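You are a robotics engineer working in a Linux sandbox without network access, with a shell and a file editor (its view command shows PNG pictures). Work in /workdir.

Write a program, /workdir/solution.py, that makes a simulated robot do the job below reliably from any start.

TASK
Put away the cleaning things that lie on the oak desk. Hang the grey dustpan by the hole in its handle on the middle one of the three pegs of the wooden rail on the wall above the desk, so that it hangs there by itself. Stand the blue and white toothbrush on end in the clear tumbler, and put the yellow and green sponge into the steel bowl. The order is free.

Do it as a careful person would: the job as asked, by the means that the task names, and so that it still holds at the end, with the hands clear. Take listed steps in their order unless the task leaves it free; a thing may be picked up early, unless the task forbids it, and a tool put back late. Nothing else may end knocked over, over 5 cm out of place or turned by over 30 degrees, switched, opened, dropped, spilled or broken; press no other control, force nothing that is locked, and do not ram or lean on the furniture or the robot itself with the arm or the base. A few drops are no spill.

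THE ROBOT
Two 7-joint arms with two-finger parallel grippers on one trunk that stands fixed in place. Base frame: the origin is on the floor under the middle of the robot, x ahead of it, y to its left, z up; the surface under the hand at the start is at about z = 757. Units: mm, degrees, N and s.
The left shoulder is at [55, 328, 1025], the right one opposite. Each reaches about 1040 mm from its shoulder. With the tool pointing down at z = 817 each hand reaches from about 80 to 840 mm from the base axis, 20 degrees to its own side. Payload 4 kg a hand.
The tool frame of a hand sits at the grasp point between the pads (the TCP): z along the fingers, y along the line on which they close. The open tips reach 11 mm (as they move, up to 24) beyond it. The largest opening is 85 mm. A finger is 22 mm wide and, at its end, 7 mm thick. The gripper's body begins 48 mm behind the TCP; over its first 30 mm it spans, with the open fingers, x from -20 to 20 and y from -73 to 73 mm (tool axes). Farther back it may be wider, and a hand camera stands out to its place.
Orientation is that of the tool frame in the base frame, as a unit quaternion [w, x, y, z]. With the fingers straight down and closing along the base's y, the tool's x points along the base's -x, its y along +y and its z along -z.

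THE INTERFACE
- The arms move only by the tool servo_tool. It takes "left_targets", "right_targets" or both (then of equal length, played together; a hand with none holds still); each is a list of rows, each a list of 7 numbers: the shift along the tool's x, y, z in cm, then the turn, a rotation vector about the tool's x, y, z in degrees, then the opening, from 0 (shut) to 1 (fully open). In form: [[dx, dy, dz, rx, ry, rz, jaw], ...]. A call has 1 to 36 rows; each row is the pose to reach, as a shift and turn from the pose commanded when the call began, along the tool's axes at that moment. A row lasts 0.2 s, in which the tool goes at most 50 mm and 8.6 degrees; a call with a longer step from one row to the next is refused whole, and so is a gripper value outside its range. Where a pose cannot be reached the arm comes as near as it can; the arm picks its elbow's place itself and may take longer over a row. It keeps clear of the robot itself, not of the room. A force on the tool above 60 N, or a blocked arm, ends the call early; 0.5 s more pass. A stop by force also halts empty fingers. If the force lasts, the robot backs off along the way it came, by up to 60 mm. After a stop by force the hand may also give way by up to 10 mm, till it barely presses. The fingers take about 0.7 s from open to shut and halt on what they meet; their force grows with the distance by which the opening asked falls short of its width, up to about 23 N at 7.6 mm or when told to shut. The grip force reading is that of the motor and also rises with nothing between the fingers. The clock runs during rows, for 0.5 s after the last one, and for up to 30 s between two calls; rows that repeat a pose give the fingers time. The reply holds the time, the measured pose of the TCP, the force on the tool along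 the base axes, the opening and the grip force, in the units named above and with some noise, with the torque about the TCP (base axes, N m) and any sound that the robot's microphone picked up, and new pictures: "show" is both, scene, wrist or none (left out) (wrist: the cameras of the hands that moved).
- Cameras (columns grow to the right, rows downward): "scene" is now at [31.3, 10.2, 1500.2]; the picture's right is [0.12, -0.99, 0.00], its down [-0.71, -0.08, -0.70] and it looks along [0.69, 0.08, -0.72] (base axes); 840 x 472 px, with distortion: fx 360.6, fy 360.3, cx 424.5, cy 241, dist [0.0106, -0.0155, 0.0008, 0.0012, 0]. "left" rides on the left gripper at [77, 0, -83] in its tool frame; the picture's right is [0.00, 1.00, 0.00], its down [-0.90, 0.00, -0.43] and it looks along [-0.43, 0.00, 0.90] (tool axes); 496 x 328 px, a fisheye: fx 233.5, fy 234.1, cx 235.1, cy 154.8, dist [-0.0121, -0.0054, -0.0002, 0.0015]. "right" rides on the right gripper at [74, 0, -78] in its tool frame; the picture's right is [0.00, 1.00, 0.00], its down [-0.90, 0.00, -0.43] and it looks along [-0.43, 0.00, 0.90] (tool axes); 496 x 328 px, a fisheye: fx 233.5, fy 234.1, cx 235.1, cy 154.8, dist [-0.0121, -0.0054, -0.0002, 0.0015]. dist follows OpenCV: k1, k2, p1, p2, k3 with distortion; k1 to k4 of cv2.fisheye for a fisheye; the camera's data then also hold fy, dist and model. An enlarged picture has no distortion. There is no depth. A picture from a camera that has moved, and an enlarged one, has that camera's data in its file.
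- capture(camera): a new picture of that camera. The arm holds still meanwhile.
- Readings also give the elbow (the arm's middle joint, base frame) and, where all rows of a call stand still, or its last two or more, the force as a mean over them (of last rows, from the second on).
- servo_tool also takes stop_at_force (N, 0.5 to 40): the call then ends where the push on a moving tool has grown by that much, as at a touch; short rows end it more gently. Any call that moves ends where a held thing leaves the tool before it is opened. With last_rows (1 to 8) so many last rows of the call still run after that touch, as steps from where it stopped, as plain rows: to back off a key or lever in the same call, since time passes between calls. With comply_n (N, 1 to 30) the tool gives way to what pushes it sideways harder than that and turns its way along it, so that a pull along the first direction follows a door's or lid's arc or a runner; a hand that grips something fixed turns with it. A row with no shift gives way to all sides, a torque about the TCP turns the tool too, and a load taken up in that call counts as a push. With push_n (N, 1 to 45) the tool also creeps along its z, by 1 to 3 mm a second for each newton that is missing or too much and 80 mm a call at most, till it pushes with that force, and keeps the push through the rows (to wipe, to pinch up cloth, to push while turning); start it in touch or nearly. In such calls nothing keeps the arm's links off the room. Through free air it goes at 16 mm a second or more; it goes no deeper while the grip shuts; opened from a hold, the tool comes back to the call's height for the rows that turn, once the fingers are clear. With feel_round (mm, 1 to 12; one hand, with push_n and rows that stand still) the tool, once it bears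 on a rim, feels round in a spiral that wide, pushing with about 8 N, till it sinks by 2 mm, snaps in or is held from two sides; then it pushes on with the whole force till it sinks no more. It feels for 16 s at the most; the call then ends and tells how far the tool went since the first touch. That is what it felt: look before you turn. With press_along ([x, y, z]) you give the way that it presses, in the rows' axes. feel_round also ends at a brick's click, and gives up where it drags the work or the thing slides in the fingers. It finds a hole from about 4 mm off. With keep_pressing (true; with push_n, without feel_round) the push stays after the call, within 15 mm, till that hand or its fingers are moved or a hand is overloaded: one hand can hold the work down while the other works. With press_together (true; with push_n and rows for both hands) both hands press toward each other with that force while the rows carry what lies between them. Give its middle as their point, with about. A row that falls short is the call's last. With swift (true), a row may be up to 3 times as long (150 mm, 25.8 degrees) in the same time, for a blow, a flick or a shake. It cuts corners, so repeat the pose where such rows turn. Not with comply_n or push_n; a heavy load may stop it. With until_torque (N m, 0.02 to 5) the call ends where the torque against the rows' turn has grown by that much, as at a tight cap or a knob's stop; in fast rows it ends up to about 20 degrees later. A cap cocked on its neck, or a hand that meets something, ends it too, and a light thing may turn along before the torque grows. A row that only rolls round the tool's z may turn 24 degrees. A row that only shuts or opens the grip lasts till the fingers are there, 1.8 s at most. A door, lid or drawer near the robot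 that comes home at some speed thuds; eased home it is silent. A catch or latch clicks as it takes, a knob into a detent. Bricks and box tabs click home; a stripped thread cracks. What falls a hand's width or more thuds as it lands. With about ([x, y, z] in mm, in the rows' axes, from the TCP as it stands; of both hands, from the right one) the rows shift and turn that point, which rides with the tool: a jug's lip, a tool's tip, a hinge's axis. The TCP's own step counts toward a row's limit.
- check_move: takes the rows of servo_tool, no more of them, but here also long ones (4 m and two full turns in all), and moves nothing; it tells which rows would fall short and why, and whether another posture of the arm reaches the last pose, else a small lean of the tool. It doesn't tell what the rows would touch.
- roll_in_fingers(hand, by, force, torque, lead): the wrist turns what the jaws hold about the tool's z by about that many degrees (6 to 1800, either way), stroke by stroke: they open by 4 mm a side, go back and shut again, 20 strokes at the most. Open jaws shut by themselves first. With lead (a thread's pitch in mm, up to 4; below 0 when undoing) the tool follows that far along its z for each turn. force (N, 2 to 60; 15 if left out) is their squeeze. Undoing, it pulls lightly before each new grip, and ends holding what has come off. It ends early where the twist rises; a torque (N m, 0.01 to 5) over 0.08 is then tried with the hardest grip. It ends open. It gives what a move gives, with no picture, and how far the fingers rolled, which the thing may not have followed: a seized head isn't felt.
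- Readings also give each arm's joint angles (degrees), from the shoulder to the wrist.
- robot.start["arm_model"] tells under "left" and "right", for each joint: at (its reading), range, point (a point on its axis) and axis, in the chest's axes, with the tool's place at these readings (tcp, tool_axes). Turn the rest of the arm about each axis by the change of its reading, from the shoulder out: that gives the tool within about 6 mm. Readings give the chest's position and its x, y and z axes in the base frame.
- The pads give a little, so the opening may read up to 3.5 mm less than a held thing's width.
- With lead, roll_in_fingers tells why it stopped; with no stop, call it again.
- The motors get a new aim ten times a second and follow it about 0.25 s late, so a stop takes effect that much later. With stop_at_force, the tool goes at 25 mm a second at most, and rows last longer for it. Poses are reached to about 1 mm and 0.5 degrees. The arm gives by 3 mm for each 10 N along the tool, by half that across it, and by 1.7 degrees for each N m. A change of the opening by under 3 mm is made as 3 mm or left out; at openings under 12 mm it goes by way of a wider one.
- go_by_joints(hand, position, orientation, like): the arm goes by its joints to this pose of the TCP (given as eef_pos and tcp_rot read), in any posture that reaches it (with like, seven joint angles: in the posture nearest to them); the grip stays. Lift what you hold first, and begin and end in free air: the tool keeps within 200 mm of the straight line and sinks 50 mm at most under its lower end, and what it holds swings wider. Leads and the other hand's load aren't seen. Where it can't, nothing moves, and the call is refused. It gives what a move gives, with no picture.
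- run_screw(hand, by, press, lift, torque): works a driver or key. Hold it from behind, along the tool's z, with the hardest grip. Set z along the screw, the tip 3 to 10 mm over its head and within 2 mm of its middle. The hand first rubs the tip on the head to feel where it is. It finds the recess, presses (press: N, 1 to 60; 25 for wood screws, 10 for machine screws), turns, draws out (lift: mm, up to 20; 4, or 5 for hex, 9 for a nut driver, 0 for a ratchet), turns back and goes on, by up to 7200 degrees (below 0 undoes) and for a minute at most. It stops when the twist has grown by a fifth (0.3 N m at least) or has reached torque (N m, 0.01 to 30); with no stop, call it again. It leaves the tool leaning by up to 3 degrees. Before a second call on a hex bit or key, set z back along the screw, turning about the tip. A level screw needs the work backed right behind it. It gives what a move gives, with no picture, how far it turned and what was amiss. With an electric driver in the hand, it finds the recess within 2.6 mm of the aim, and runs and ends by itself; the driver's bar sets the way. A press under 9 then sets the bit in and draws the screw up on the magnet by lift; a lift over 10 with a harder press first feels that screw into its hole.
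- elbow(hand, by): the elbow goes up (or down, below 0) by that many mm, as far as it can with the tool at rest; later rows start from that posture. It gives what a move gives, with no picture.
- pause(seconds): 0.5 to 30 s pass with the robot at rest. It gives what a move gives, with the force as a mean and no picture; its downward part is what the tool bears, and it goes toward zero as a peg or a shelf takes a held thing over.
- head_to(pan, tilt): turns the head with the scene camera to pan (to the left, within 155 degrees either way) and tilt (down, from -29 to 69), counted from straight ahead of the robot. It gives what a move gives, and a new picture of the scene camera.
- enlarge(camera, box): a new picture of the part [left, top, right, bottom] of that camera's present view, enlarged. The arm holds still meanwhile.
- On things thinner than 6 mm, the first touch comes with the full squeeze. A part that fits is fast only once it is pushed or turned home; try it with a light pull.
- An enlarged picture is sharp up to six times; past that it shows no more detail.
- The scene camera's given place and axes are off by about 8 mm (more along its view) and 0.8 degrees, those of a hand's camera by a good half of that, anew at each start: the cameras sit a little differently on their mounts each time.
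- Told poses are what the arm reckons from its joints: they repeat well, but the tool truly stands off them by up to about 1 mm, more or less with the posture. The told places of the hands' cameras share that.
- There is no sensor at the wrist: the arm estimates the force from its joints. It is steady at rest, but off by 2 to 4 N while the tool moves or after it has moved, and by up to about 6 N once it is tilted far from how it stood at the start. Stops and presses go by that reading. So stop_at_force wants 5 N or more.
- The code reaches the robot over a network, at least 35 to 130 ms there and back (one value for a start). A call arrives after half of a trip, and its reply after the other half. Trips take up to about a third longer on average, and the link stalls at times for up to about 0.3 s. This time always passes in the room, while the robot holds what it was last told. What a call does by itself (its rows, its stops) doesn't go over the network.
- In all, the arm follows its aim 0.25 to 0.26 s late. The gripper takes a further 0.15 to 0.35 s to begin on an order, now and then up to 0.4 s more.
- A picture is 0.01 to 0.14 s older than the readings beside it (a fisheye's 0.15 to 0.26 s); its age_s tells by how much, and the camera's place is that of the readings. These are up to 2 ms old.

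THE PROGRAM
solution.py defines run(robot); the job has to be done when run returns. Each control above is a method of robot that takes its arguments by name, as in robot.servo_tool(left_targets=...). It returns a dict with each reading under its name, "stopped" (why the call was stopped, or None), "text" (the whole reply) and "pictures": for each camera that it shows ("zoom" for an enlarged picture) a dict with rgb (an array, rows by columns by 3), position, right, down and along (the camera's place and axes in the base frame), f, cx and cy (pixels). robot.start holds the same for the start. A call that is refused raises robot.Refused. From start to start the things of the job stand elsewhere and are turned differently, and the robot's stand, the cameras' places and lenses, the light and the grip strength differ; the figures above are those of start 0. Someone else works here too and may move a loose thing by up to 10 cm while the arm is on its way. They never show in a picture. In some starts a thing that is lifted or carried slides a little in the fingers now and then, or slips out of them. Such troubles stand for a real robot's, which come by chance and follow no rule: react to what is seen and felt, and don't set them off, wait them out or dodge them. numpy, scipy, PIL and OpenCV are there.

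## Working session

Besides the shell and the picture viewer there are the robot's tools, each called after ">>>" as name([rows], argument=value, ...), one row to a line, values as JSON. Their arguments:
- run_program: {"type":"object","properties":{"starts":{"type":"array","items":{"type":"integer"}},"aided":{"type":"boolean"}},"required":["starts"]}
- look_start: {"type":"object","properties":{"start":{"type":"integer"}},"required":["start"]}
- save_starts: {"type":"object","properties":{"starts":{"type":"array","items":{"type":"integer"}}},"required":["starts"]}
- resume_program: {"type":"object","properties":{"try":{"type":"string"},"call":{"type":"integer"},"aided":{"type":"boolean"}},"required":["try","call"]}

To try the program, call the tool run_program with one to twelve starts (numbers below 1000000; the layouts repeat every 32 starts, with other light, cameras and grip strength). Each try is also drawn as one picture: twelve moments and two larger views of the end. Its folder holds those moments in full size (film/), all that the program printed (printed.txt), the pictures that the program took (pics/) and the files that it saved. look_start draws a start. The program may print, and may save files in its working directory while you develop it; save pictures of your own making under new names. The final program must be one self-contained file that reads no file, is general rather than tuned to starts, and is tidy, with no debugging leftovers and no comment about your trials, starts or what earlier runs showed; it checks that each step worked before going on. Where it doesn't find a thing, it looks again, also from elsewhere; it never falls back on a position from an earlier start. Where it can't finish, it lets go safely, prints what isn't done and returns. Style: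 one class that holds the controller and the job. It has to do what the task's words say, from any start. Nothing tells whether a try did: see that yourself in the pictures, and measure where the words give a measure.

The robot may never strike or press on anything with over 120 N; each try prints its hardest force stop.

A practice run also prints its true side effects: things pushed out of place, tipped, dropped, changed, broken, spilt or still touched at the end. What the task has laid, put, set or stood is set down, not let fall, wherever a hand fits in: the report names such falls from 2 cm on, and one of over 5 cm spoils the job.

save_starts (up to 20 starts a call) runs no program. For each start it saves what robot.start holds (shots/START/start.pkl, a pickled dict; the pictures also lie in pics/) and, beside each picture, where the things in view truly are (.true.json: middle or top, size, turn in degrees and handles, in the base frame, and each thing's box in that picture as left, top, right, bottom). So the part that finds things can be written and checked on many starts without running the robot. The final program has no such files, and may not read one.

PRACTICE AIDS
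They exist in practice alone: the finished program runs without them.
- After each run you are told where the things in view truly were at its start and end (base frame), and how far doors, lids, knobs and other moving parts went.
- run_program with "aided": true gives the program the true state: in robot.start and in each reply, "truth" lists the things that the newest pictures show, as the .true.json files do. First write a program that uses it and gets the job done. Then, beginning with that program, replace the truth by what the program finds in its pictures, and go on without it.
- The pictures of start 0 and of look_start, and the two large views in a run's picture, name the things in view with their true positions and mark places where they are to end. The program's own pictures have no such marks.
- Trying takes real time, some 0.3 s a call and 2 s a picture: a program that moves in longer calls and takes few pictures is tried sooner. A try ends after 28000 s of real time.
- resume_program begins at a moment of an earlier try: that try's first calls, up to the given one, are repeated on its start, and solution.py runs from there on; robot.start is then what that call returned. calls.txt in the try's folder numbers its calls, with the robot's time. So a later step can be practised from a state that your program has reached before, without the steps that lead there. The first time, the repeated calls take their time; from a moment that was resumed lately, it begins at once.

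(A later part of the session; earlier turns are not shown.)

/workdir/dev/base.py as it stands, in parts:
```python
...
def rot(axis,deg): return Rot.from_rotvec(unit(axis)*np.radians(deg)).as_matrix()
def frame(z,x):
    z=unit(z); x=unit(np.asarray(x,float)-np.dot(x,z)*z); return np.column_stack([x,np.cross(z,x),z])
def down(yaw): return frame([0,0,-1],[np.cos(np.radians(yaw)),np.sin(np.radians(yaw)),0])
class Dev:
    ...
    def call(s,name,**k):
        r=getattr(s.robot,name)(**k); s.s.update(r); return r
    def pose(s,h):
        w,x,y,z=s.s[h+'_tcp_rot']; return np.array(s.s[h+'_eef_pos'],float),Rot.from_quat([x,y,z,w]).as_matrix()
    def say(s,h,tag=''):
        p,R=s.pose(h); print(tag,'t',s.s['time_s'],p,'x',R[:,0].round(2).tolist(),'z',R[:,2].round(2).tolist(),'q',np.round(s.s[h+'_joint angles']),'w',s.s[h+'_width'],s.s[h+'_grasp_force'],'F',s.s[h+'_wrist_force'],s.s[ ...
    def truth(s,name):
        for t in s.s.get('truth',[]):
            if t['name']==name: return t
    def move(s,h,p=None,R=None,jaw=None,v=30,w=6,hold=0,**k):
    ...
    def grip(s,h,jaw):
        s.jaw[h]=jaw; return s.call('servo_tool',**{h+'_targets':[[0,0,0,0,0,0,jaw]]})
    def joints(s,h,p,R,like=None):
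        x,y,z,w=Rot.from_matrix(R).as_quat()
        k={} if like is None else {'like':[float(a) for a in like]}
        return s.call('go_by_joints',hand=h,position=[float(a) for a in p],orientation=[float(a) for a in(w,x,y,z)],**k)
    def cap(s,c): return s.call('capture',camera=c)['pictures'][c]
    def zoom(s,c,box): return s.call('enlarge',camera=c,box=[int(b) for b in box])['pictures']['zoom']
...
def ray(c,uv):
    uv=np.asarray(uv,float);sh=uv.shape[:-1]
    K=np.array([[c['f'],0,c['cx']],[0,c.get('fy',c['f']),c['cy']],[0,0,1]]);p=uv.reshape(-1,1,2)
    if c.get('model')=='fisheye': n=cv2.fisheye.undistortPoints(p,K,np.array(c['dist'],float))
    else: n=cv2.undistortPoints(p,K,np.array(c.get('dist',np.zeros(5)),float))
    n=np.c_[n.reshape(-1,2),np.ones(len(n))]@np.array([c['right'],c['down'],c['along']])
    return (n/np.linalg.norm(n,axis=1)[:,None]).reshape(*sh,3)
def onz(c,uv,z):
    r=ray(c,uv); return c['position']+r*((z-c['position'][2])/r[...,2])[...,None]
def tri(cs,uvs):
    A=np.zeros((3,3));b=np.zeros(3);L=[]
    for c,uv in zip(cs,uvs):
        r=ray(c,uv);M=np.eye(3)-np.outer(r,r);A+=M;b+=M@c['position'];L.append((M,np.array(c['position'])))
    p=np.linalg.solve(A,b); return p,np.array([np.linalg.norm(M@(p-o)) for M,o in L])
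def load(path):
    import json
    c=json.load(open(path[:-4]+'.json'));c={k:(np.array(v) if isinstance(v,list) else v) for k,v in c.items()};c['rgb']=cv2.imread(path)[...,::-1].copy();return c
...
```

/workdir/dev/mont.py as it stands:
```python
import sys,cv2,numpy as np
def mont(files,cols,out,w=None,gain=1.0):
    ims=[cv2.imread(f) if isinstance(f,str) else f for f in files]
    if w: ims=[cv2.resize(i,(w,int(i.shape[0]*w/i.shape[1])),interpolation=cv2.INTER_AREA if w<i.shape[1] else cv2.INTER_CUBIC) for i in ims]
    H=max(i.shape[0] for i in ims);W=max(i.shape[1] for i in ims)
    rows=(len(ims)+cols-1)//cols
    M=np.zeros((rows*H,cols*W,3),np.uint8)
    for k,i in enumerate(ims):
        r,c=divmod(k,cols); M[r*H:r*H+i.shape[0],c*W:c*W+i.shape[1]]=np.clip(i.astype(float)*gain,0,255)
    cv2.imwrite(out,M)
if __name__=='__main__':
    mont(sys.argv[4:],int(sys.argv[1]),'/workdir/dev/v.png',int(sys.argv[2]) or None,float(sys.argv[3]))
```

View /workdir/dev/v.png

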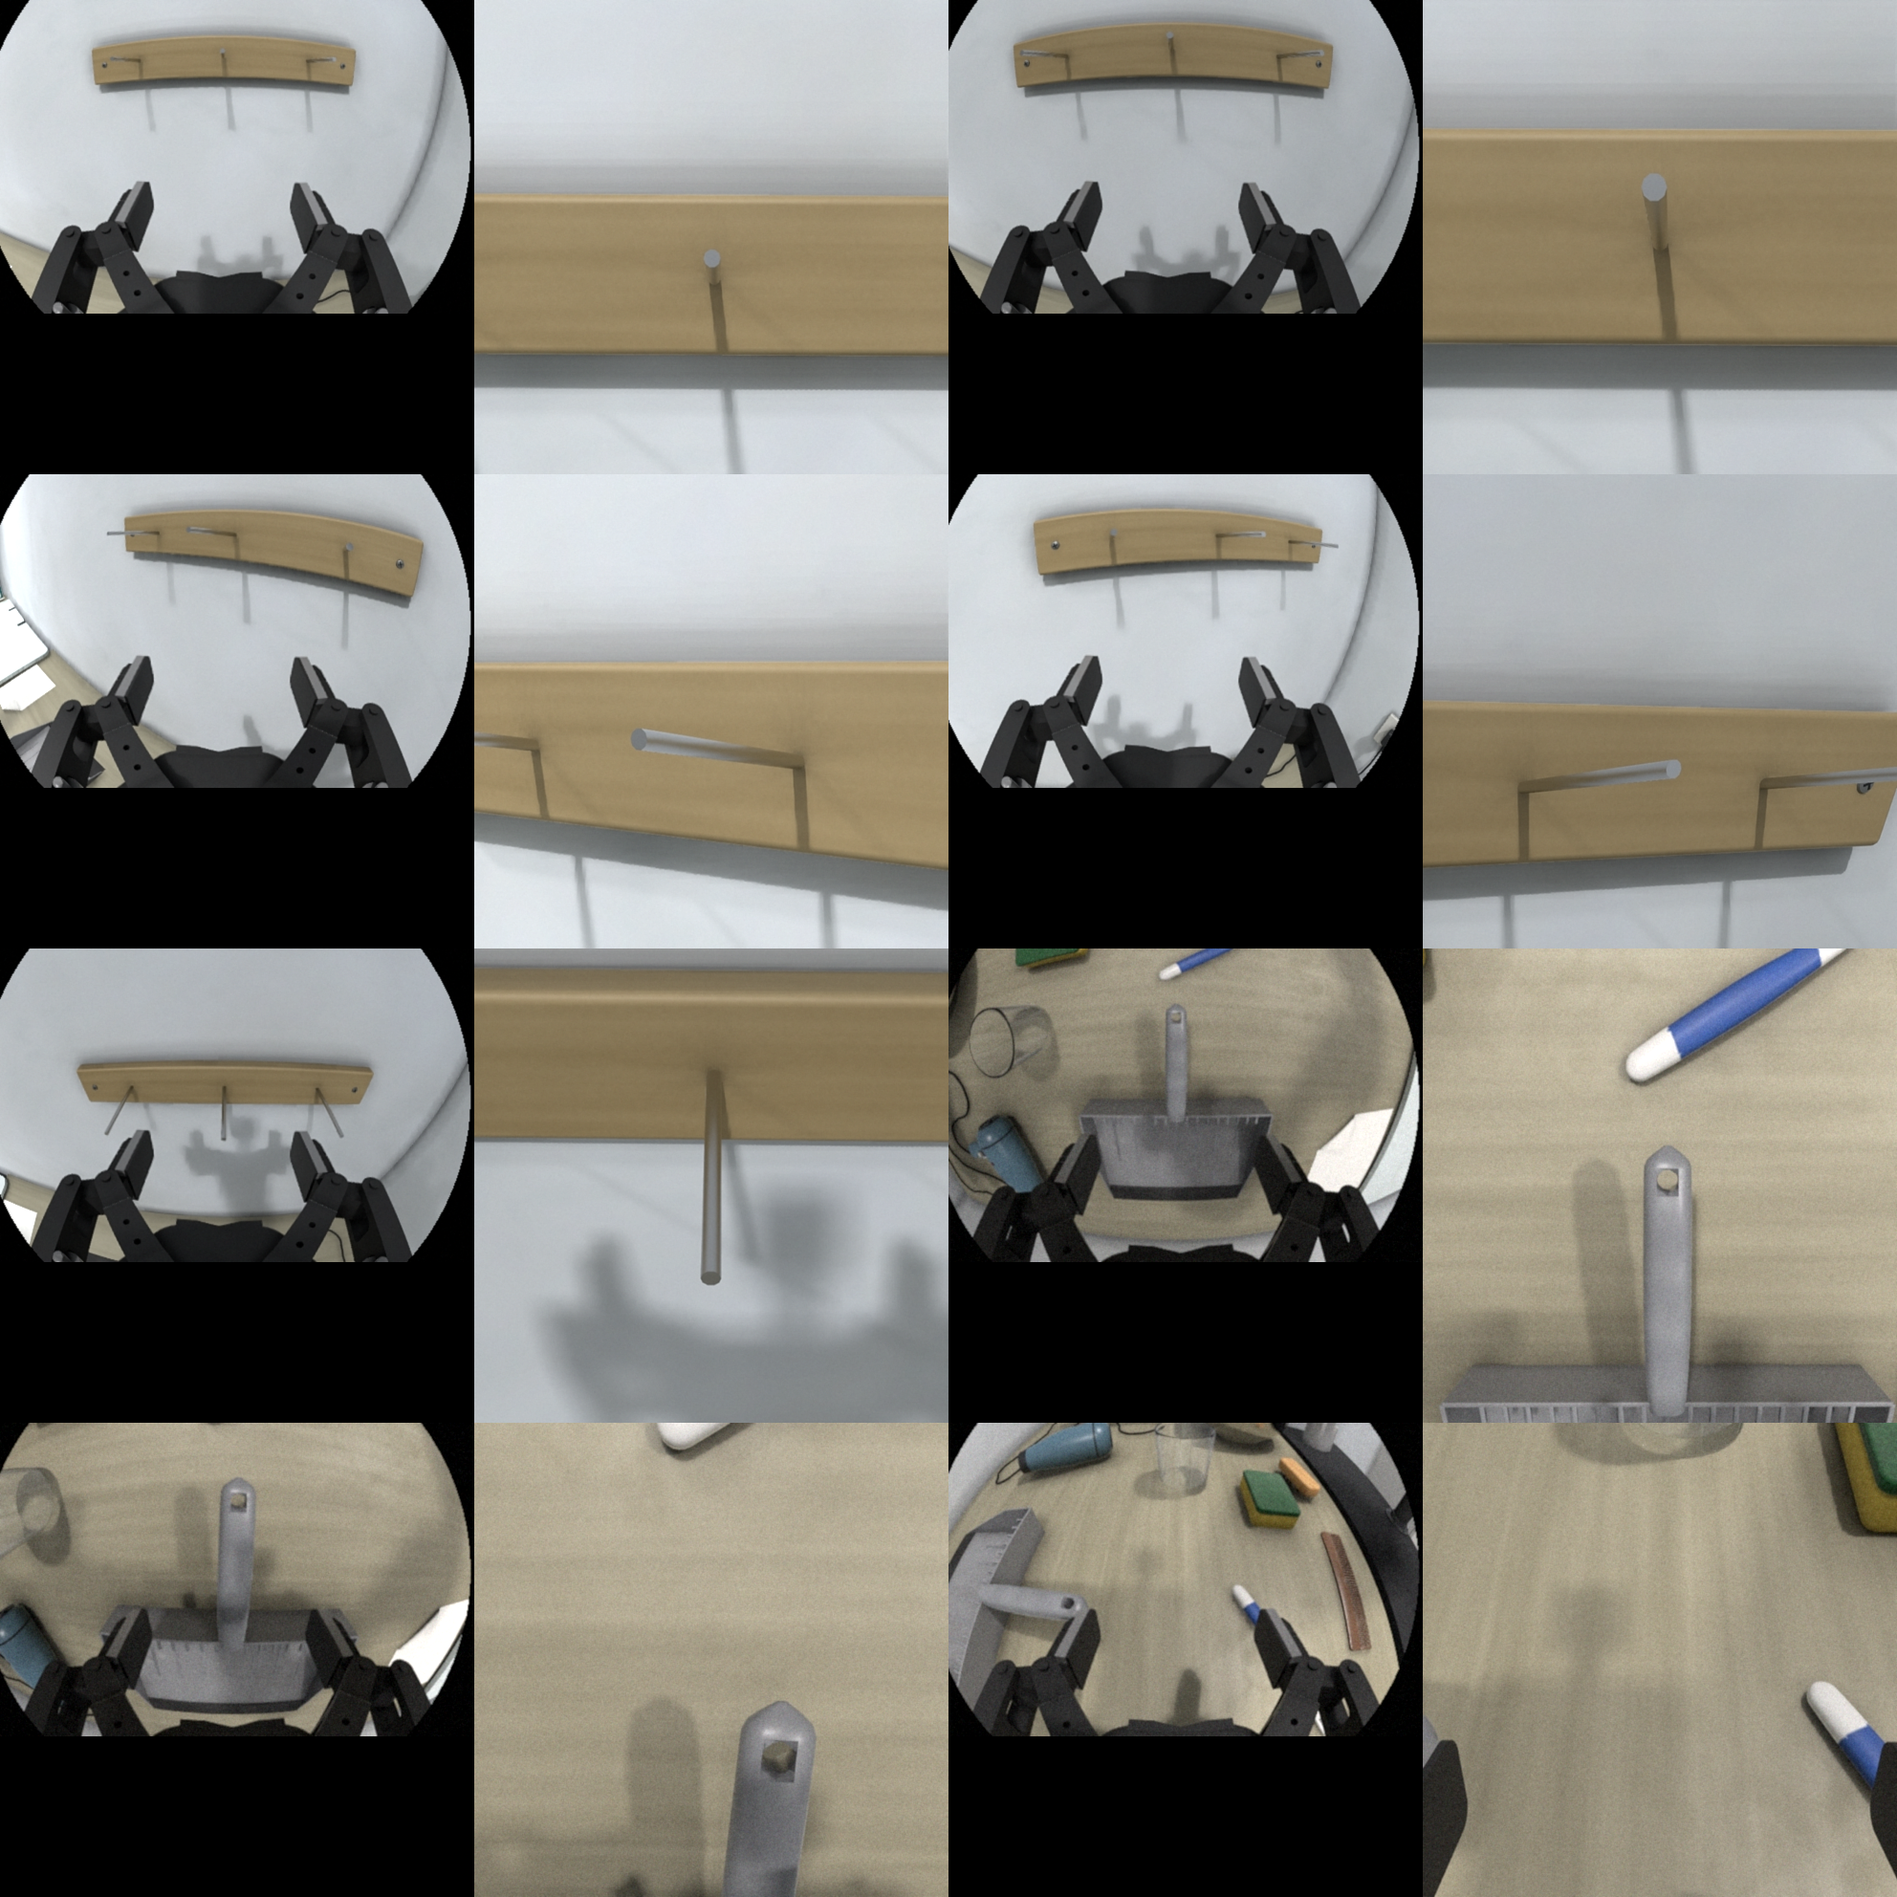

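```bash
cd /workdir; cat > dev/a1.py <<'E'
import sys; sys.path.insert(0,'/workdir/dev')
from base import *
D='/workdir/runs/005_start0/pics/'
k=1984/1932
def px(x,y): return np.array([(x*k)%496,(y*k)%496])
cs=[load(D+f'{n:03d}_zoom.png') for n in (5,8,12,15,18)]
print('tip',tri(cs,[px(725,263),px(1684,190),px(651,753),px(1704,783),px(724,1301)]))
print('base',tri(cs[2:],[px(815,779),px(1551,803),px(727,1094)]))
print([c['f'] for c in cs],[c['position'] for c in cs])
f=[load(D+f'{n:03d}_right.png') for n in (4,7,11,14,17)]
print('tipL',tri([f[0],f[1],f[2],f[3],f[4]],[px(113,61),px(1042,53),px(110,543),px(1133,542),px(108,1155)]))
print('tipR',tri([f[0],f[1],f[2],f[3],f[4]],[px(340,61),px(1346,53),px(355,557),px(1361,556),px(348,1157)]))
print('screwL',tri([f[0],f[1],f[3],f[4]],[px(106,67),px(1046,65),px(1074,555),px(97,1107)]))
print('screwR',tri([f[0],f[1],f[2],f[4]],[px(349,68),px(1342,65),px(407,574),px(361,1110)]))
def onx(c,uv,x):
    r=ray(c,uv); return c['position']+r*(x-c['position'][0])/r[0]
for uv in (px(1684,133),px(1684,350),px(1672,190),px(1697,190)): print(onx(cs[1],uv,968),onx(cs[1],uv,900))
for uv in (px(1033,47),px(1036,89),px(1357,47),px(1354,90)): print(onx(f[1],uv,968))
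z=load(D+'025_zoom.png');l=load(D+'024_left.png')
for n,uv in dict(tip=px(1698,1167),hl=px(1688,1190),hr=px(1709,1219),wl=px(1674,1200),wr=px(1722,1200),ml=px(1674,1300),mr=px(1724,1300),el=px(1677,1428),er=px(1720,1428),end=px(1698,1442),cl=px(1470,1431),cr=px(1928,1430)).items(): print(n,onz(z,uv,812),onz(z,uv,820))
for n,uv in dict(bl=px(1502,1391),br=px(1893,1390)).items(): print(n,onz(z,uv,757))
for n,uv in dict(l=px(1128,1221),r=px(1262,1221),l2=px(1134,1208)).items(): print(n,onz(l,uv,757))
s=load('/workdir/runs/004_start0/pics/001_zoom.png')
for n,uv,zz in (('lipL',(286,69),757),('lipR',(626,98),757),('lip2L',(274,110),757),('lip2R',(617,139),757),('bl',(194,307),757),('br',(587,345),757),('tl',(181,255),815),('tr',(590,296),815),('hole',(335,424),820),('end',(331,454),812)): print(n,onz(s,uv,zz))
E
python3 dev/a1.py; python3 -c "
import cv2,numpy as np
D='runs/005_start0/pics/'
a=cv2.resize(cv2.imread(D+'028_zoom.png')[270:470,220:420],None,fx=3,fy=3,interpolation=cv2.INTER_CUBIC)
b=cv2.resize(cv2.imread(D+'025_zoom.png')[190:290,205:305],None,fx=6,fy=6,interpolation=cv2.INTER_CUBIC)
c=cv2.resize(cv2.imread(D+'032_left.png')[80:280,0:200],None,fx=3,fy=3,interpolation=cv2.INTER_CUBIC)
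cv2.imwrite('dev/v.png',np.clip(np.hstack([a,b,c])*1.5,0,255))"
```

```text
tip (array([ 906.8, -148.8, 1220.5]), array([1. , 0.4, 2.1, 1. , 1.2]))
base (array([ 975.7, -148.8, 1212.8]), array([1.4, 1. , 1.6]))
[751.0, 751.7, 737.6, 637.5, 904.9] [array([ 723. , -150.8, 1224.9]), array([ 782.3, -151.1, 1212.4]), array([ 789.4, -236.9, 1227.8]), array([ 786.3,  -48.4, 1224.2]), array([ 807.6, -150.1, 1354.2])]
tipL (array([ 907.9,  -52.2, 1221.4]), array([1.4, 1.4, 0.6, 1.5, 0.4]))
tipR (array([ 907.5, -245.3, 1220.5]), array([2.1, 0.4, 1.7, 2. , 1.3]))
screwL (array([ 977.9,   -3.7, 1213.8]), array([1.9, 0.4, 0.9, 1.1]))
screwR (array([ 974.7, -293.7, 1213.1]), array([1.9, 1.8, 1.2, 1. ]))
[ 968.  -148.1 1234.9] [ 900.  -149.2 1226.7]
[ 968.  -147.8 1190. ] [ 900.  -149.  1198.2]
[ 968.  -145.4 1224.1] [ 900.  -147.5 1219.8]
[ 968.  -150.9 1224.1] [ 900.  -151.  1219.8]
[ 968.     3.9 1234.2]
[ 968.     5.5 1191.9]
[ 968.  -304.2 1233.6]
[ 968.  -305.9 1190.6]
tip [468.9 202.6 812. ] [468.7 202.5 820. ]
hl [477.6 198.4 812. ] [477.1 198.4 820. ]
hr [489.2 207.3 812. ] [488.3 207.  820. ]
wl [481.5 192.4 812. ] [480.8 192.7 820. ]
wr [481.6 212.7 812. ] [481.  212.2 820. ]
ml [524.5 191.5 812. ] [522.3 191.8 820. ]
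mr [524.7 214.5 812. ] [522.4 213.9 820. ]
el [592.2 191.6 812. ] [587.6 191.9 820. ]
er [592.4 213.9 812. ] [587.7 213.4 820. ]
end [600.8 202.5 812. ] [595.8 202.4 820. ]
cl [593.3  84.1 812. ] [588.6  88.3 820. ]
cr [594.3 321.8 812. ] [589.6 317.4 820. ]
bl [596.9  81.1 757. ]
br [597.9 324.7 757. ]
l [822.3  64.3 757. ]
r [824.1 330.2 757. ]
l2 [780.1  84.8 757. ]
lipL [832.8 307.1 757. ]
lipR [830.6  62.8 757. ]
lip2L [790.1 305.1 757. ]
lip2R [789.   65.2 757. ]
bl [611.4 310.4 757. ]
br [610.   66.5 757. ]
tl [603.6 305.6 815. ]
tr [600.3  64.2 815. ]
hole [493.2 188.4 820. ]
end [479.7 188.4 812. ][ WARN:0@0.097] global loadsave.cpp:1063 imwrite_ Unsupported depth image for selected encoder is fallbacked to CV_8U.
```

View /workdir/dev/v.png

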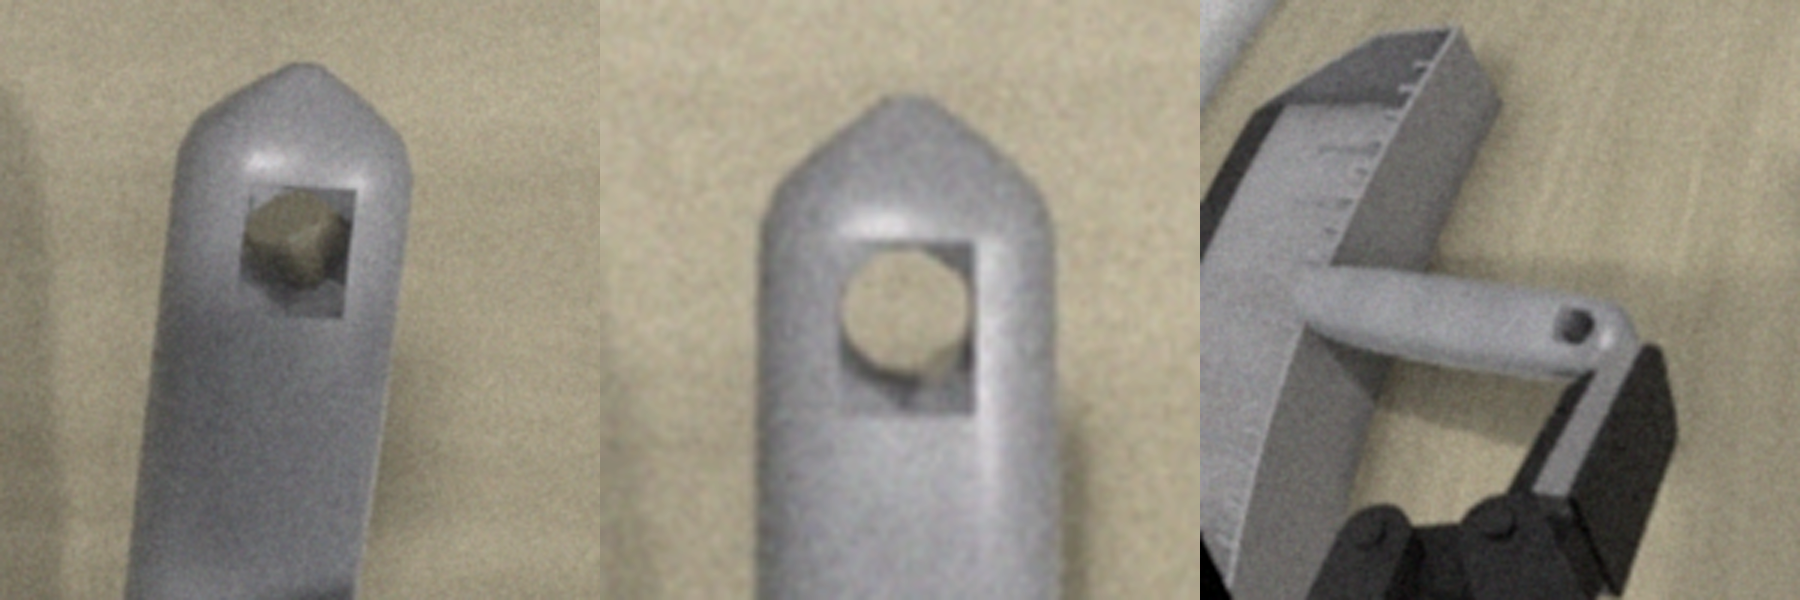

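```bash
cd /workdir; cat >> dev/base.py <<'E'
class Arm:
    def __init__(s,start,side):
        m=start['arm_model'][side]; c=np.array(start['chest position']); A=np.array(start['chest axes']).T
        s.at=np.array(m['at']); s.lim=np.array(m['range']); s.pt=np.array(m['point'])@A.T+c
        s.ax=np.array(m['axis'])@A.T; s.ax/=np.linalg.norm(s.ax,axis=1)[:,None]
        s.tcp=A@np.array(m['tcp'])+c; s.R=A@np.array(m['tool_axes']).T
    def fk(s,q):
        R=np.eye(3);t=np.zeros(3);P=[];Ax=[]
        rs=Rot.from_rotvec(s.ax*np.radians(np.asarray(q)-s.at)[:,None]).as_matrix()
        for i in range(7):
            P.append(R@s.pt[i]+t);Ax.append(R@s.ax[i])
            r=rs[i]; t=t+R@(s.pt[i]-r@s.pt[i]); R=R@r
        return R@s.tcp+t,R@s.R,np.array(P),np.array(Ax)
    def ik(s,p,R,q0,it=60):
        q=np.array(q0,float);W=np.diag([1,1,.3,1,1,1,1.])
        for k in range(it):
            t,Q,P,Ax=s.fk(q)
            e=np.r_[p-t,300*Rot.from_matrix(R@Q.T).as_rotvec()]
            J=np.vstack([np.cross(Ax,t-P).T,300*Ax.T])
            Ji=W@J.T@np.linalg.inv(J@W@J.T+100*np.eye(6))
            d=Ji@e
            if k<it-10: d[:]+=(np.eye(7)-Ji@J)[:,2]*np.radians(q0[2]-q[2])*0.5
            d*=min(1,0.3/max(abs(d).max(),1e-9))
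            q=np.clip(q+np.degrees(d),s.lim[:,0]+3,s.lim[:,1]-3)
        return q,np.linalg.norm(e)
E
cat > dev/t2.py <<'E'
def run(robot):
    d=Dev(robot); A=Arm(robot.start,'right'); h='right'
    def go(p,R,q0):
        q,e=A.ik(np.array(p,float),R,q0); print('ik',q,e); d.joints(h,p,R,q); d.say(h,'go')
    def T(): 
        t=d.truth('dustpan'); print('   ',t); return t
    t=T(); c=np.array(t['centre'])
    go([c[0]-82,c[1],930],down(180),[40,40,0,60,0,70,140])
    d.move(h,[c[0]-82,c[1],860],jaw=0.6); d.cap(h); t=T(); c=np.array(t['centre'])
    d.move(h,[c[0]-82,c[1],860],down(180+t['yaw'])); d.move(h,[c[0]-82,c[1],808],stop_at_force=8); d.say(h)
    d.cap(h); d.grip(h,0); d.say(h,'grip'); d.cap(h); d.zoom(h,[195,10,275,90]); T()
    d.move(h,[c[0]-82,c[1],838],v=5); d.say(h,'lift'); d.cap(h); T()
    d.move(h,[c[0]-82,c[1],1000],v=20); d.say(h,'lift'); d.call('pause',seconds=3); d.cap(h); d.cap('scene'); T()
    go([600,c[1]-60,1080],down(90),[30,30,0,60,0,80,60]); d.cap(h);d.cap('scene'); T()
    peg=np.array(d.truth('middle peg')['top']); a=np.radians(7); R=frame([np.cos(a),0,-np.sin(a)],[0,0,1])
    go([peg[0]-200,peg[1],1180],R,[15,20,0,100,-20,-30,20]); d.cap(h);d.cap('scene'); T()
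    tip=peg+[-34,0,-2]
    p=tip-R@[75,0,30]
    d.move(h,p+[0,25,0],R); d.say(h); d.cap(h); d.zoom(h,[195,10,275,90]); T()
    d.move(h,p,R); d.say(h); d.zoom(h,[195,10,275,90]);d.cap('scene'); T()
E
cat dev/base.py dev/t2.py > solution.py
```

```text
(no output)
```

>>> run_program(starts=[7], aided=true)

```text
start 7: the program crashed; ended at 20 s after 16 calls; force stops 0; side effects: dustpan is still touched; picture: runs/006_start7/film.png
truly, at the start (base frame, mm): dustpan middle [642.0, 100.0, 789.0], turned 0.0 degrees; middle peg top [932.0, -250.0, 1226.0], turned -90.0 degrees; toothbrush middle [428.0, 340.0, 765.0], turned 59.0 degrees; tumbler middle [455.0, -151.0, 803.0], turned 171.0 degrees; sponge middle [372.0, 70.0, 773.0]; steel mixing bowl middle [350.0, -330.0, 807.0], turned -90.0 degrees; surface spray bottle trigger middle [437.0, -501.0, 982.0], turned to -0.0 degrees (shut 0.0, open 20.0); soap dispenser pump middle [299.0, -525.0, 915.0], slid to -0.0 (shut 0.0, open 13.0); surface spray bottle middle [450.0, -535.0, 892.0], turned -70.0 degrees; tail comb middle [295.0, 330.0, 759.0], turned -82.0 degrees; soap dispenser middle [290.0, -530.0, 825.0], turned -150.0 degrees; nail brush middle [290.0, -120.0, 774.0], turned -78.0 degrees
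truly, at the end (base frame, mm): dustpan middle [621.0, 101.0, 929.0], turned 0.0 degrees; middle peg top [932.0, -250.0, 1226.0], turned -90.0 degrees; toothbrush middle [428.0, 340.0, 765.0], turned 59.0 degrees; tumbler middle [455.0, -151.0, 803.0], turned 171.0 degrees; sponge middle [372.0, 70.0, 773.0]; steel mixing bowl middle [350.0, -330.0, 807.0], turned -90.0 degrees; comb middle [280.0, 80.0, 759.0], turned -96.0 degrees; tail comb middle [295.0, 330.0, 759.0], turned -82.0 degrees; hair dryer middle [731.0, -262.0, 795.0], turned 15.0 degrees; nail brush middle [290.0, -120.0, 774.0], turned -78.0 degrees
truly, parts that move: surface spray bottle trigger turns from 0 (shut) to 20 (open) degrees: -0 at the start, -0 to -0 on the way, -0 at the end; soap dispenser pump slides from 0 (shut) to 13 (open) mm: -0 at the start, -0 to -0 on the way, -0 at the end
559.9  99.9 807.9] x [-1.0, -0.0, -0.0] z [0.0, 0.0, -1.0] q [ 40.  61.  -3.  51.   2.  69. 138.] w 51.1 0.0 F [0.2, -0.5, 2.0] [0.09, 0.17, -0.09] None
grip t 10.6 [559.9  99.8 807.9] x [-1.0, -0.0, -0.0] z [0.0, 0.0, -1.0] q [ 40.  61.  -3.  51.   2.  69. 138.] w 21.8 19.8 F [0.1, -0.6, 2.1] [0.12, 0.01, -0.2] None
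    {'name': 'dustpan', 'centre': [642.0, 100.0, 789.0], 'size': [343.0, 245.0, 64.0], 'yaw': 0.0, 'tilt': 0, 'foot_top_z': [757.0, 821.0], 'handles': [[524.0, 100.0, 806.0]]}
lift t 12.8 [560.   99.4 837.8] x [-1.0, -0.0, 0.0] z [-0.0, -0.0, -1.0] q [ 39.  59.  -3.  48.   3.  73. 138.] w 21.8 19.7 F [-0.7, 1.0, -1.1] [-0.2, 0.34, 0.01] None
    {'name': 'dustpan', 'centre': [641.0, 100.0, 809.0], 'size': [343.0, 245.0, 64.0], 'yaw': 0.0, 'tilt': 7, 'foot_top_z': [757.0, 861.0], 'handles': [[525.0, 100.0, 840.0]]}
lift t 15.5 [558.5 100.6 999.5] x [-1.0, -0.0, 0.01] z [-0.01, -0.0, -1.0] q [ 40.  56.  -4.  24.   3. 100. 139.] w 21.8 20.0 F [-1.5, 0.2, 0.4] [-0.04, -0.02, -0.03] None
    {'name': 'dustpan', 'centre': [621.0, 101.0, 929.0], 'size': [343.0, 245.0, 64.0], 'yaw': 0.0, 'tilt': 43, 'foot_top_z': [790.0, 1069.0], 'handles': [[545.0, 101.0, 1022.0]]}
ik [ 34.2  65.6   1.4   5.   -1.5 114.   55.5] 93.23106991903774
Traceback (most recent call last):
  File "solution.py", line 110, in run
    go([600,c[1]-60,1080],down(90),[30,30,0,60,0,80,60]); d.cap(h);d.cap('scene'); T()
    ~~^^^^^^^^^^^^^^^^^^^^^^^^^^^^^^^^^^^^^^^^^^^^^^^^^^
  File "solution.py", line 100, in go
    q,e=A.ik(np.array(p,float),R,q0); print('ik',q,e); d.joints(h,p,R,q); d.say(h,'go')
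                                                       ~~~~~~~~^^^^^^^^^
  File "solution.py", line 39, in joints
    return s.call('go_by_joints',hand=h,position=[float(a) for a in p],orientation=[float(a) for a in(w,x,y,z)],**k)
           ~~~~~~^^^^^^^^^^^^^^^^^^^^^^^^^^^^^^^^^^^^^^^^^^^^^^^^^^^^^^^^^^^^^^^^^^^^^^^^^^^^^^^^^^^^^^^^^^^^^^^^^^^
  File "solution.py", line 15, in call
    r=getattr(s.robot,name)(**k); s.s.update(r); return r
Refused: it found no way there; nothing moved
```

```bash
cd /workdir; ls runs/006_start7/pics/*.png | xargs -n1 basename | tr '\n' ' '; python3 dev/mont.py 3 496 1.5 $(ls runs/006_start7/pics/*.png | tail -n +5 | head -6)
```

```text
000_left.png 000_right.png 000_scene.png 004_right.png 007_right.png 010_right.png 011_zoom.png 013_right.png 017_right.png 018_scene.png 
```

View /workdir/dev/v.png

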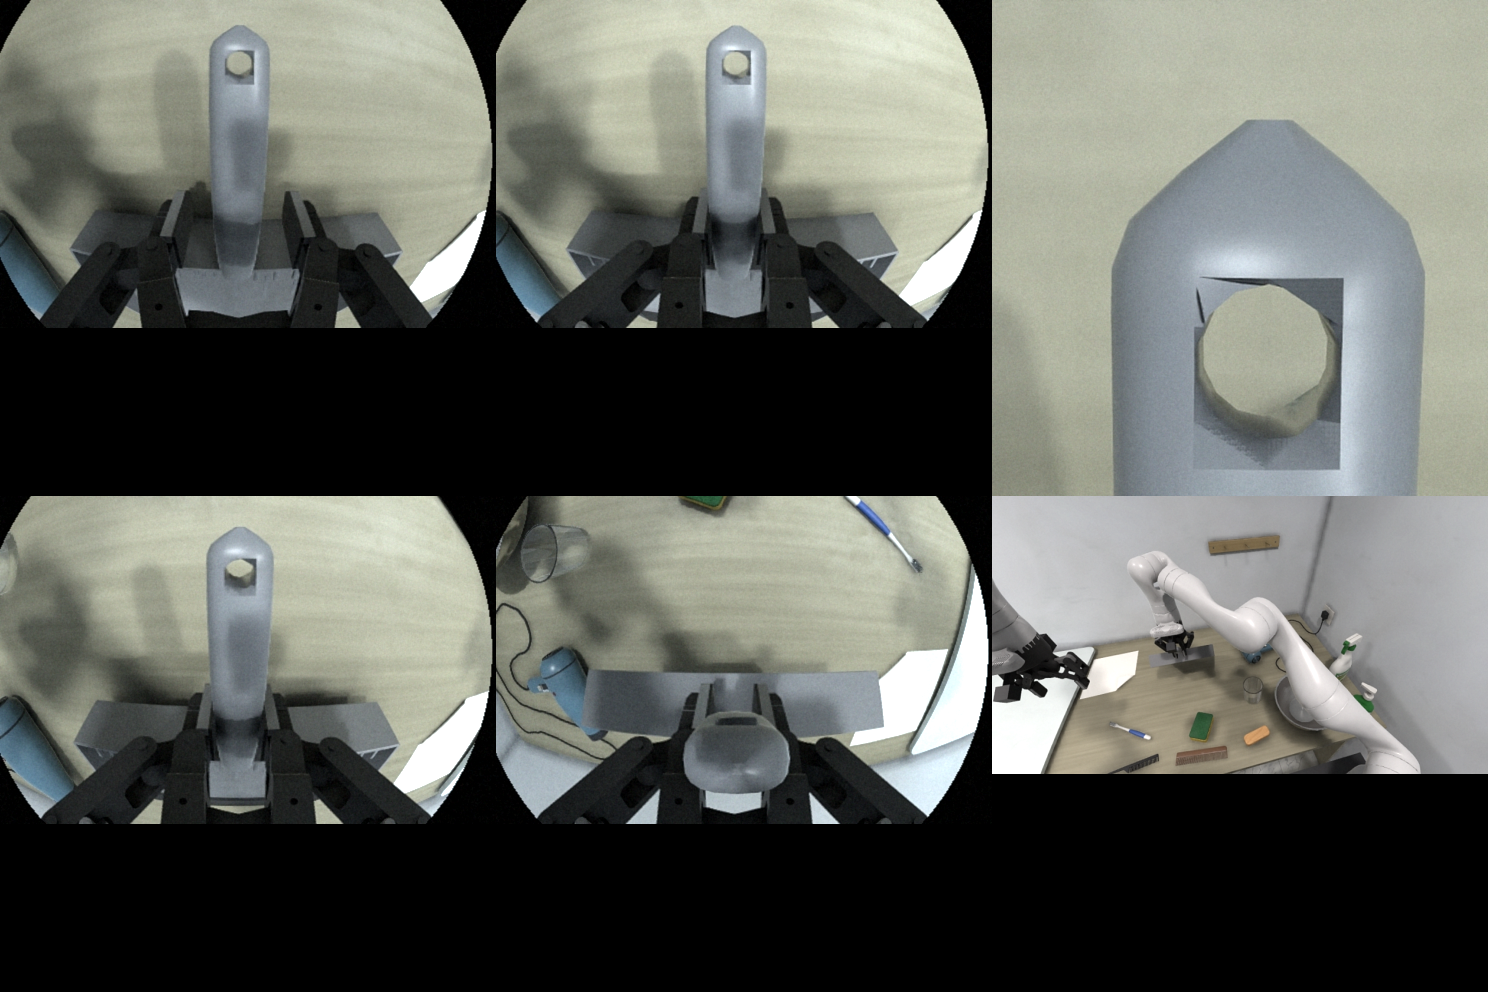

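```bash
cd /workdir; cat >> dev/base.py <<'E'
def follow(s,h,poses,**k):
    i=0
    while i<len(poses):
        p0,R0=s.pose(h)
        rows=[[*(R0.T@(p-p0)/10),*np.degrees(Rot.from_matrix(R0.T@R).as_rotvec()),s.jaw[h]] for p,R in poses[i:i+36]]
        r=s.call('servo_tool',**{h+'_targets':[[float(x) for x in q] for q in rows]},**k); i+=36
        if r['stopped']: break
    return r
Dev.follow=follow
E
cat > dev/t2.py <<'E'
def run(robot):
    d=Dev(robot); A=Arm(robot.start,'right'); h='right'
    def go(p,R,q0):
        q,e=A.ik(np.array(p,float),R,q0); print('ik',q,e); d.joints(h,p,R,q); d.say(h,'go')
    def T(): 
        t=d.truth('dustpan'); p,R=d.pose(h); print('   ',t['centre'],t['tilt'],t['foot_top_z'],'handle in tool',R.T@(t['handles'][0]-p)); return t
    t=T(); c=np.array(t['centre'])
    go([c[0]-82,c[1],930],down(180),[40,40,0,60,0,70,140])
    d.move(h,[c[0]-82,c[1],860],jaw=0.6); d.cap(h); t=T(); c=np.array(t['centre'])
    d.move(h,[c[0]-82,c[1],860],down(180+t['yaw'])); d.move(h,[c[0]-82,c[1],805],stop_at_force=8); d.say(h)
    d.grip(h,0); d.say(h,'grip'); d.cap(h); T()
    p0,R0=d.pose(h)
    def P(f): return (np.array([p0[0],p0[1],757+122*np.sin(np.radians(f))+(p0[2]-757)*np.cos(np.radians(f))+min(3,f/3)]),rot([1,0,0],f)@R0)
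    d.follow(h,[P(f) for f in np.arange(2,41,2)]); d.say(h,'roll'); d.cap(h); T()
    d.follow(h,[P(f) for f in np.arange(42,81,2)]); d.say(h,'roll'); d.cap(h); d.cap('scene'); T()
    d.move(h,[p0[0],p0[1],1100],v=20); d.say(h,'lift'); d.call('pause',seconds=3); d.cap(h); T()
    R1=frame([0,np.cos(.2),-np.sin(.2)],[0,0,1])
    d.move(h,[p0[0]+30,p0[1],1150],R1,w=4); d.say(h,'hang'); d.cap(h); d.cap('scene'); T()
    for yaw in (60,30,0):
        d.move(h,[p0[0]+30+(90-yaw)*1.5,p0[1]-(90-yaw)*3,1150],rot([0,0,1],yaw-90)@R1,w=4); d.say(h,'yaw'); 
    d.cap(h); d.cap('scene'); T()
    p,R=d.pose(h)
    for g in (10,20,25,30,35,40,45):
        d.move(h,p,rot([0,1,0],g)@R,w=3);d.call('pause',seconds=2); d.say(h,'pitch %d'%(g+11)); d.cap(h); T()
E
cat dev/base.py dev/t2.py > solution.py
```

```text
(no output)
```

>>> run_program(starts=[7], aided=true)

```text
start 7: the program ran to its end; ended at 67 s after 44 calls; force stops 0; side effects: dustpan is still touched; picture: runs/007_start7/film.png
truly, at the start (base frame, mm): dustpan middle [642.0, 100.0, 789.0], turned 0.0 degrees; middle peg top [932.0, -250.0, 1226.0], turned -90.0 degrees; toothbrush middle [428.0, 340.0, 765.0], turned 59.0 degrees; tumbler middle [455.0, -151.0, 803.0], turned 171.0 degrees; sponge middle [372.0, 70.0, 773.0]; steel mixing bowl middle [350.0, -330.0, 807.0], turned -90.0 degrees; surface spray bottle trigger middle [437.0, -501.0, 982.0], turned to -0.0 degrees (shut 0.0, open 20.0); soap dispenser pump middle [299.0, -525.0, 915.0], slid to -0.0 (shut 0.0, open 13.0); surface spray bottle middle [450.0, -535.0, 892.0], turned -70.0 degrees; tail comb middle [295.0, 330.0, 759.0], turned -82.0 degrees; soap dispenser middle [290.0, -530.0, 825.0], turned -150.0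 degrees; nail brush middle [290.0, -120.0, 774.0], turned -78.0 degrees
truly, at the end (base frame, mm): dustpan middle [704.0, -232.0, 1089.0], turned -180.0 degrees; middle peg top [932.0, -250.0, 1226.0], turned -90.0 degrees; toothbrush middle [428.0, 340.0, 765.0], turned 59.0 degrees; tumbler middle [455.0, -151.0, 803.0], turned 171.0 degrees; sponge middle [372.0, 70.0, 773.0]; steel mixing bowl middle [350.0, -330.0, 807.0], turned -90.0 degrees; hair dryer middle [731.0, -262.0, 795.0], turned 15.0 degrees; tail comb middle [295.0, 330.0, 759.0], turned -82.0 degrees; hair dryer cord middle [763.0, -420.0, 764.0]
truly, parts that move: surface spray bottle trigger turns from 0 (shut) to 20 (open) degrees: -0 at the start, -0 to -0 on the way, -0 at the end; soap dispenser pump slides from 0 (shut) to 13 (open) mm: -0 at the start, -0 to -0 on the way, -0 at the end
 -0.7, 1.5] [-0.7, 0.2, -0.24] None
    [628.0, 37.0, 1066.0] 79 [891.0, 1240.0] handle in tool [35.8 -0.2 -0.7]
yaw t 34.5 [ 672.5  -53.5 1149.8] x [0.1, 0.17, 0.98] z [0.49, 0.85, -0.2] q [-39.  56. -81.  95. -26.  10.  85.] w 21.8 19.5 F [0.1, -0.8, 1.8] [-0.51, 0.45, 0.02] None
yaw t 36.9 [ 718.2 -143.3 1150.3] x [0.17, 0.1, 0.98] z [0.85, 0.49, -0.2] q [-42.  52. -84. 107. -32. -27.  80.] w 21.4 19.6 F [0.9, -0.1, 1.1] [-0.4, 0.54, 0.06] None
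yaw t 39.2 [ 762.6 -232.8 1150.1] x [0.2, 0.0, 0.98] z [0.98, -0.0, -0.2] q [-30.  47. -75. 104. -42. -59.  73.] w 21.4 19.4 F [3.0, 3.3, 4.1] [-0.16, 0.98, -0.18] None
    [763.0, -232.0, 1066.0] 79 [891.0, 1240.0] handle in tool [35.5  0.2 -0.7]
pitch 21 t 43.6 [ 763.4 -233.4 1149.8] x [0.36, 0.0, 0.93] z [0.93, 0.0, -0.36] q [-31.  43. -76.  97. -63. -51.  88.] w 21.4 20.0 F [4.9, 2.9, 3.1] [-0.29, 0.78, -0.28] None
    [749.0, -233.0, 1066.0] 69 [895.0, 1238.0] handle in tool [35.5 -0.3 -0.4]
pitch 31 t 47.7 [ 762.2 -232.8 1150.4] x [0.52, -0.0, 0.85] z [0.85, -0.01, -0.52] q [-29.  42. -77.  87. -84. -53. 107.] w 21.4 19.5 F [4.5, 3.1, 1.4] [-0.36, 0.57, -0.14] None
    [734.0, -232.0, 1071.0] 59 [907.0, 1234.0] handle in tool [35.4 -0.9 -0.7]
pitch 36 t 51.5 [ 762.9 -232.8 1149.9] x [0.59, 0.0, 0.8] z [0.8, -0.0, -0.59] q [-27.  43. -78.  81. -92. -57. 117.] w 21.4 20.2 F [4.1, 1.6, 0.4] [-0.19, 0.56, 0.01] None
    [728.0, -232.0, 1073.0] 54 [916.0, 1230.0] handle in tool [35.9 -0.7 -0.3]
pitch 41 t 55.2 [ 762.5 -232.8 1150.5] x [0.67, 0.0, 0.75] z [0.75, 0.0, -0.67] q [-25.  44. -79.  74. -99. -62. 125.] w 21.4 20.1 F [3.4, 1.3, 1.4] [-0.19, 0.59, 0.01] None
    [721.0, -232.0, 1077.0] 49 [927.0, 1228.0] handle in tool [36.2 -0.8 -0.7]
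pitch 46 t 58.9 [ 762.8 -232.9 1149.8] x [0.72, 0.0, 0.69] z [0.69, -0.0, -0.72] q [ -22.   46.  -80.   68. -103.  -67.  131.] w 21.4 20.3 F [1.8, -0.8, 1.5] [0.14, 0.42, 0.18] None
    [715.0, -233.0, 1080.0] 44 [937.0, 1222.0] handle in tool [35.6  0.1 -0.7]
pitch 51 t 62.8 [ 762.5 -232.6 1150.5] x [0.78, 0.0, 0.62] z [0.62, -0.0, -0.78] q [ -19.   47.  -80.   59. -107.  -74.  138.] w 21.4 20.6 F [0.4, -1.0, 0.9] [0.1, 0.25, 0.21] None
    [709.0, -232.0, 1085.0] 39 [952.0, 1218.0] handle in tool [35.5 -0.5 -0.5]
pitch 56 t 66.6 [ 762.6 -232.5 1150.5] x [0.84, 0.01, 0.55] z [0.55, -0.0, -0.84] q [ -15.   49.  -79.   50. -109.  -81.  144.] w 21.4 19.7 F [1.5, 0.4, 0.8] [-0.01, 0.38, -0.13] None
    [704.0, -232.0, 1089.0] 35 [964.0, 1213.0] handle in tool [35.  -0.3 -1.5]
```

```bash
cd /workdir; R=$(ls -d runs/* | tail -1); cat $R/printed.txt | cut -c1-200; python3 dev/mont.py 4 420 1.5 $(ls $R/pics/*.png | tail -n +5 | head -16)
```

```text
    [642.0, 100.0, 789.0] 0 [757.0, 821.0] handle in tool [-149.3  436.1  322.4]
ik [ 40.6  55.3   0.   39.1  -0.   85.5 139.4] 3.6760381807064374e-13
go t 4.3 [560.1 100.1 929.8] x [-1.0, -0.0, -0.0] z [0.0, 0.0, -1.0] q [ 40.  55.  -2.  39.   1.  86. 139.] w 85.0 0.1 F [0.0, -0.8, 2.2] [0.25, 0.03, 0.03] None
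    [681.0, 37.0, 789.0] 0 [757.0, 821.0] handle in tool [ -1.6 -60.6  55.2]
 t 9.8 [598.2  36.8 804.7] x [-1.0, 0.02, -0.0] z [-0.0, -0.0, -1.0] q [ 33.  60.  -3.  54.   3.  67. 143.] w 51.1 0.1 F [-1.5, -0.3, 3.2] [0.06, -0.21, 0.02] None
grip t 11.7 [598.2  36.8 805.3] x [-1.0, 0.02, -0.0] z [0.0, -0.0, -1.0] q [ 33.  60.  -3.  54.   3.  67. 143.] w 21.4 19.6 F [-2.0, -0.6, 4.7] [0.03, -0.12, 0.03] None
    [681.0, 36.0, 789.0] 0 [757.0, 821.0] handle in tool [36.2  0.6 -0.8]
roll t 16.4 [599.7  36.5 876.3] x [-1.0, 0.02, 0.01] z [0.01, 0.64, -0.76] q [ -3.  55. -40.  78. -10.  40. 167.] w 21.4 19.7 F [-1.3, -2.1, 2.2] [-0.37, -0.02, -0.36] None
    [682.0, 46.0, 862.0] 40 [757.0, 968.0] handle in tool [35.7  0.  -0.4]
roll t 20.0 [599.8  36.1 899.4] x [-1.0, -0.0, -0.0] z [-0.0, 0.91, -0.41] q [-24.  81. -75.  84.  12.  32. 168.] w 21.8 19.8 F [-2.2, -3.3, -2.3] [-0.27, 0.35, -0.17] stopped in row 15 (right hand): 
    [682.0, 51.0, 889.0] 65 [763.0, 1015.0] handle in tool [35.8 -2.2  0.9]
lift t 23.1 [ 596.4   35.7 1100. ] x [-1.0, -0.0, -0.01] z [0.0, 0.91, -0.41] q [-24.  66. -86.  76.  14.  46. 150.] w 21.8 20.1 F [-0.8, -2.8, 1.2] [-0.4, 0.41, -0.18] None
    [679.0, 51.0, 1093.0] 66 [968.0, 1218.0] handle in tool [36.5  0.7  0.2]
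hang t 32.0 [ 628.4   36.6 1149.8] x [-0.01, 0.2, 0.98] z [-0.0, 0.98, -0.2] q [-22.  62. -74.  70. -19.  48.  85.] w 21.8 20.0 F [-1.8, -0.7, 1.5] [-0.7, 0.2, -0.24] None
    [628.0, 37.0, 1066.0] 79 [891.0, 1240.0] handle in tool [35.8 -0.2 -0.7]
yaw t 34.5 [ 672.5  -53.5 1149.8] x [0.1, 0.17, 0.98] z [0.49, 0.85, -0.2] q [-39.  56. -81.  95. -26.  10.  85.] w 21.8 19.5 F [0.1, -0.8, 1.8] [-0.51, 0.45, 0.02] None
yaw t 36.9 [ 718.2 -143.3 1150.3] x [0.17, 0.1, 0.98] z [0.85, 0.49, -0.2] q [-42.  52. -84. 107. -32. -27.  80.] w 21.4 19.6 F [0.9, -0.1, 1.1] [-0.4, 0.54, 0.06] None
yaw t 39.2 [ 762.6 -232.8 1150.1] x [0.2, 0.0, 0.98] z [0.98, -0.0, -0.2] q [-30.  47. -75. 104. -42. -59.  73.] w 21.4 19.4 F [3.0, 3.3, 4.1] [-0.16, 0.98, -0.18] None
    [763.0, -232.0, 1066.0] 79 [891.0, 1240.0] handle in tool [35.5  0.2 -0.7]
pitch 21 t 43.6 [ 763.4 -233.4 1149.8] x [0.36, 0.0, 0.93] z [0.93, 0.0, -0.36] q [-31.  43. -76.  97. -63. -51.  88.] w 21.4 20.0 F [4.9, 2.9, 3.1] [-0.29, 0.78, -0.28] None
    [749.0, -233.0, 1066.0] 69 [895.0, 1238.0] handle in tool [35.5 -0.3 -0.4]
pitch 31 t 47.7 [ 762.2 -232.8 1150.4] x [0.52, -0.0, 0.85] z [0.85, -0.01, -0.52] q [-29.  42. -77.  87. -84. -53. 107.] w 21.4 19.5 F [4.5, 3.1, 1.4] [-0.36, 0.57, -0.14] None
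    [734.0, -232.0, 1071.0] 59 [907.0, 1234.0] handle in tool [35.4 -0.9 -0.7]
pitch 36 t 51.5 [ 762.9 -232.8 1149.9] x [0.59, 0.0, 0.8] z [0.8, -0.0, -0.59] q [-27.  43. -78.  81. -92. -57. 117.] w 21.4 20.2 F [4.1, 1.6, 0.4] [-0.19, 0.56, 0.01] None
    [728.0, -232.0, 1073.0] 54 [916.0, 1230.0] handle in tool [35.9 -0.7 -0.3]
pitch 41 t 55.2 [ 762.5 -232.8 1150.5] x [0.67, 0.0, 0.75] z [0.75, 0.0, -0.67] q [-25.  44. -79.  74. -99. -62. 125.] w 21.4 20.1 F [3.4, 1.3, 1.4] [-0.19, 0.59, 0.01] None
    [721.0, -232.0, 1077.0] 49 [927.0, 1228.0] handle in tool [36.2 -0.8 -0.7]
pitch 46 t 58.9 [ 762.8 -232.9 1149.8] x [0.72, 0.0, 0.69] z [0.69, -0.0, -0.72] q [ -22.   46.  -80.   68. -103.  -67.  131.] w 21.4 20.3 F [1.8, -0.8, 1.5] [0.14, 0.42, 0.18] None
    [715.0, -233.0, 1080.0] 44 [937.0, 1222.0] handle in tool [35.6  0.1 -0.7]
pitch 51 t 62.8 [ 762.5 -232.6 1150.5] x [0.78, 0.0, 0.62] z [0.62, -0.0, -0.78] q [ -19.   47.  -80.   59. -107.  -74.  138.] w 21.4 20.6 F [0.4, -1.0, 0.9] [0.1, 0.25, 0.21] None
    [709.0, -232.0, 1085.0] 39 [952.0, 1218.0] handle in tool [35.5 -0.5 -0.5]
pitch 56 t 66.6 [ 762.6 -232.5 1150.5] x [0.84, 0.01, 0.55] z [0.55, -0.0, -0.84] q [ -15.   49.  -79.   50. -109.  -81.  144.] w 21.4 19.7 F [1.5, 0.4, 0.8] [-0.01, 0.38, -0.13] None
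    [704.0, -232.0, 1089.0] 35 [964.0, 1213.0] handle in tool [35.  -0.3 -1.5]
```

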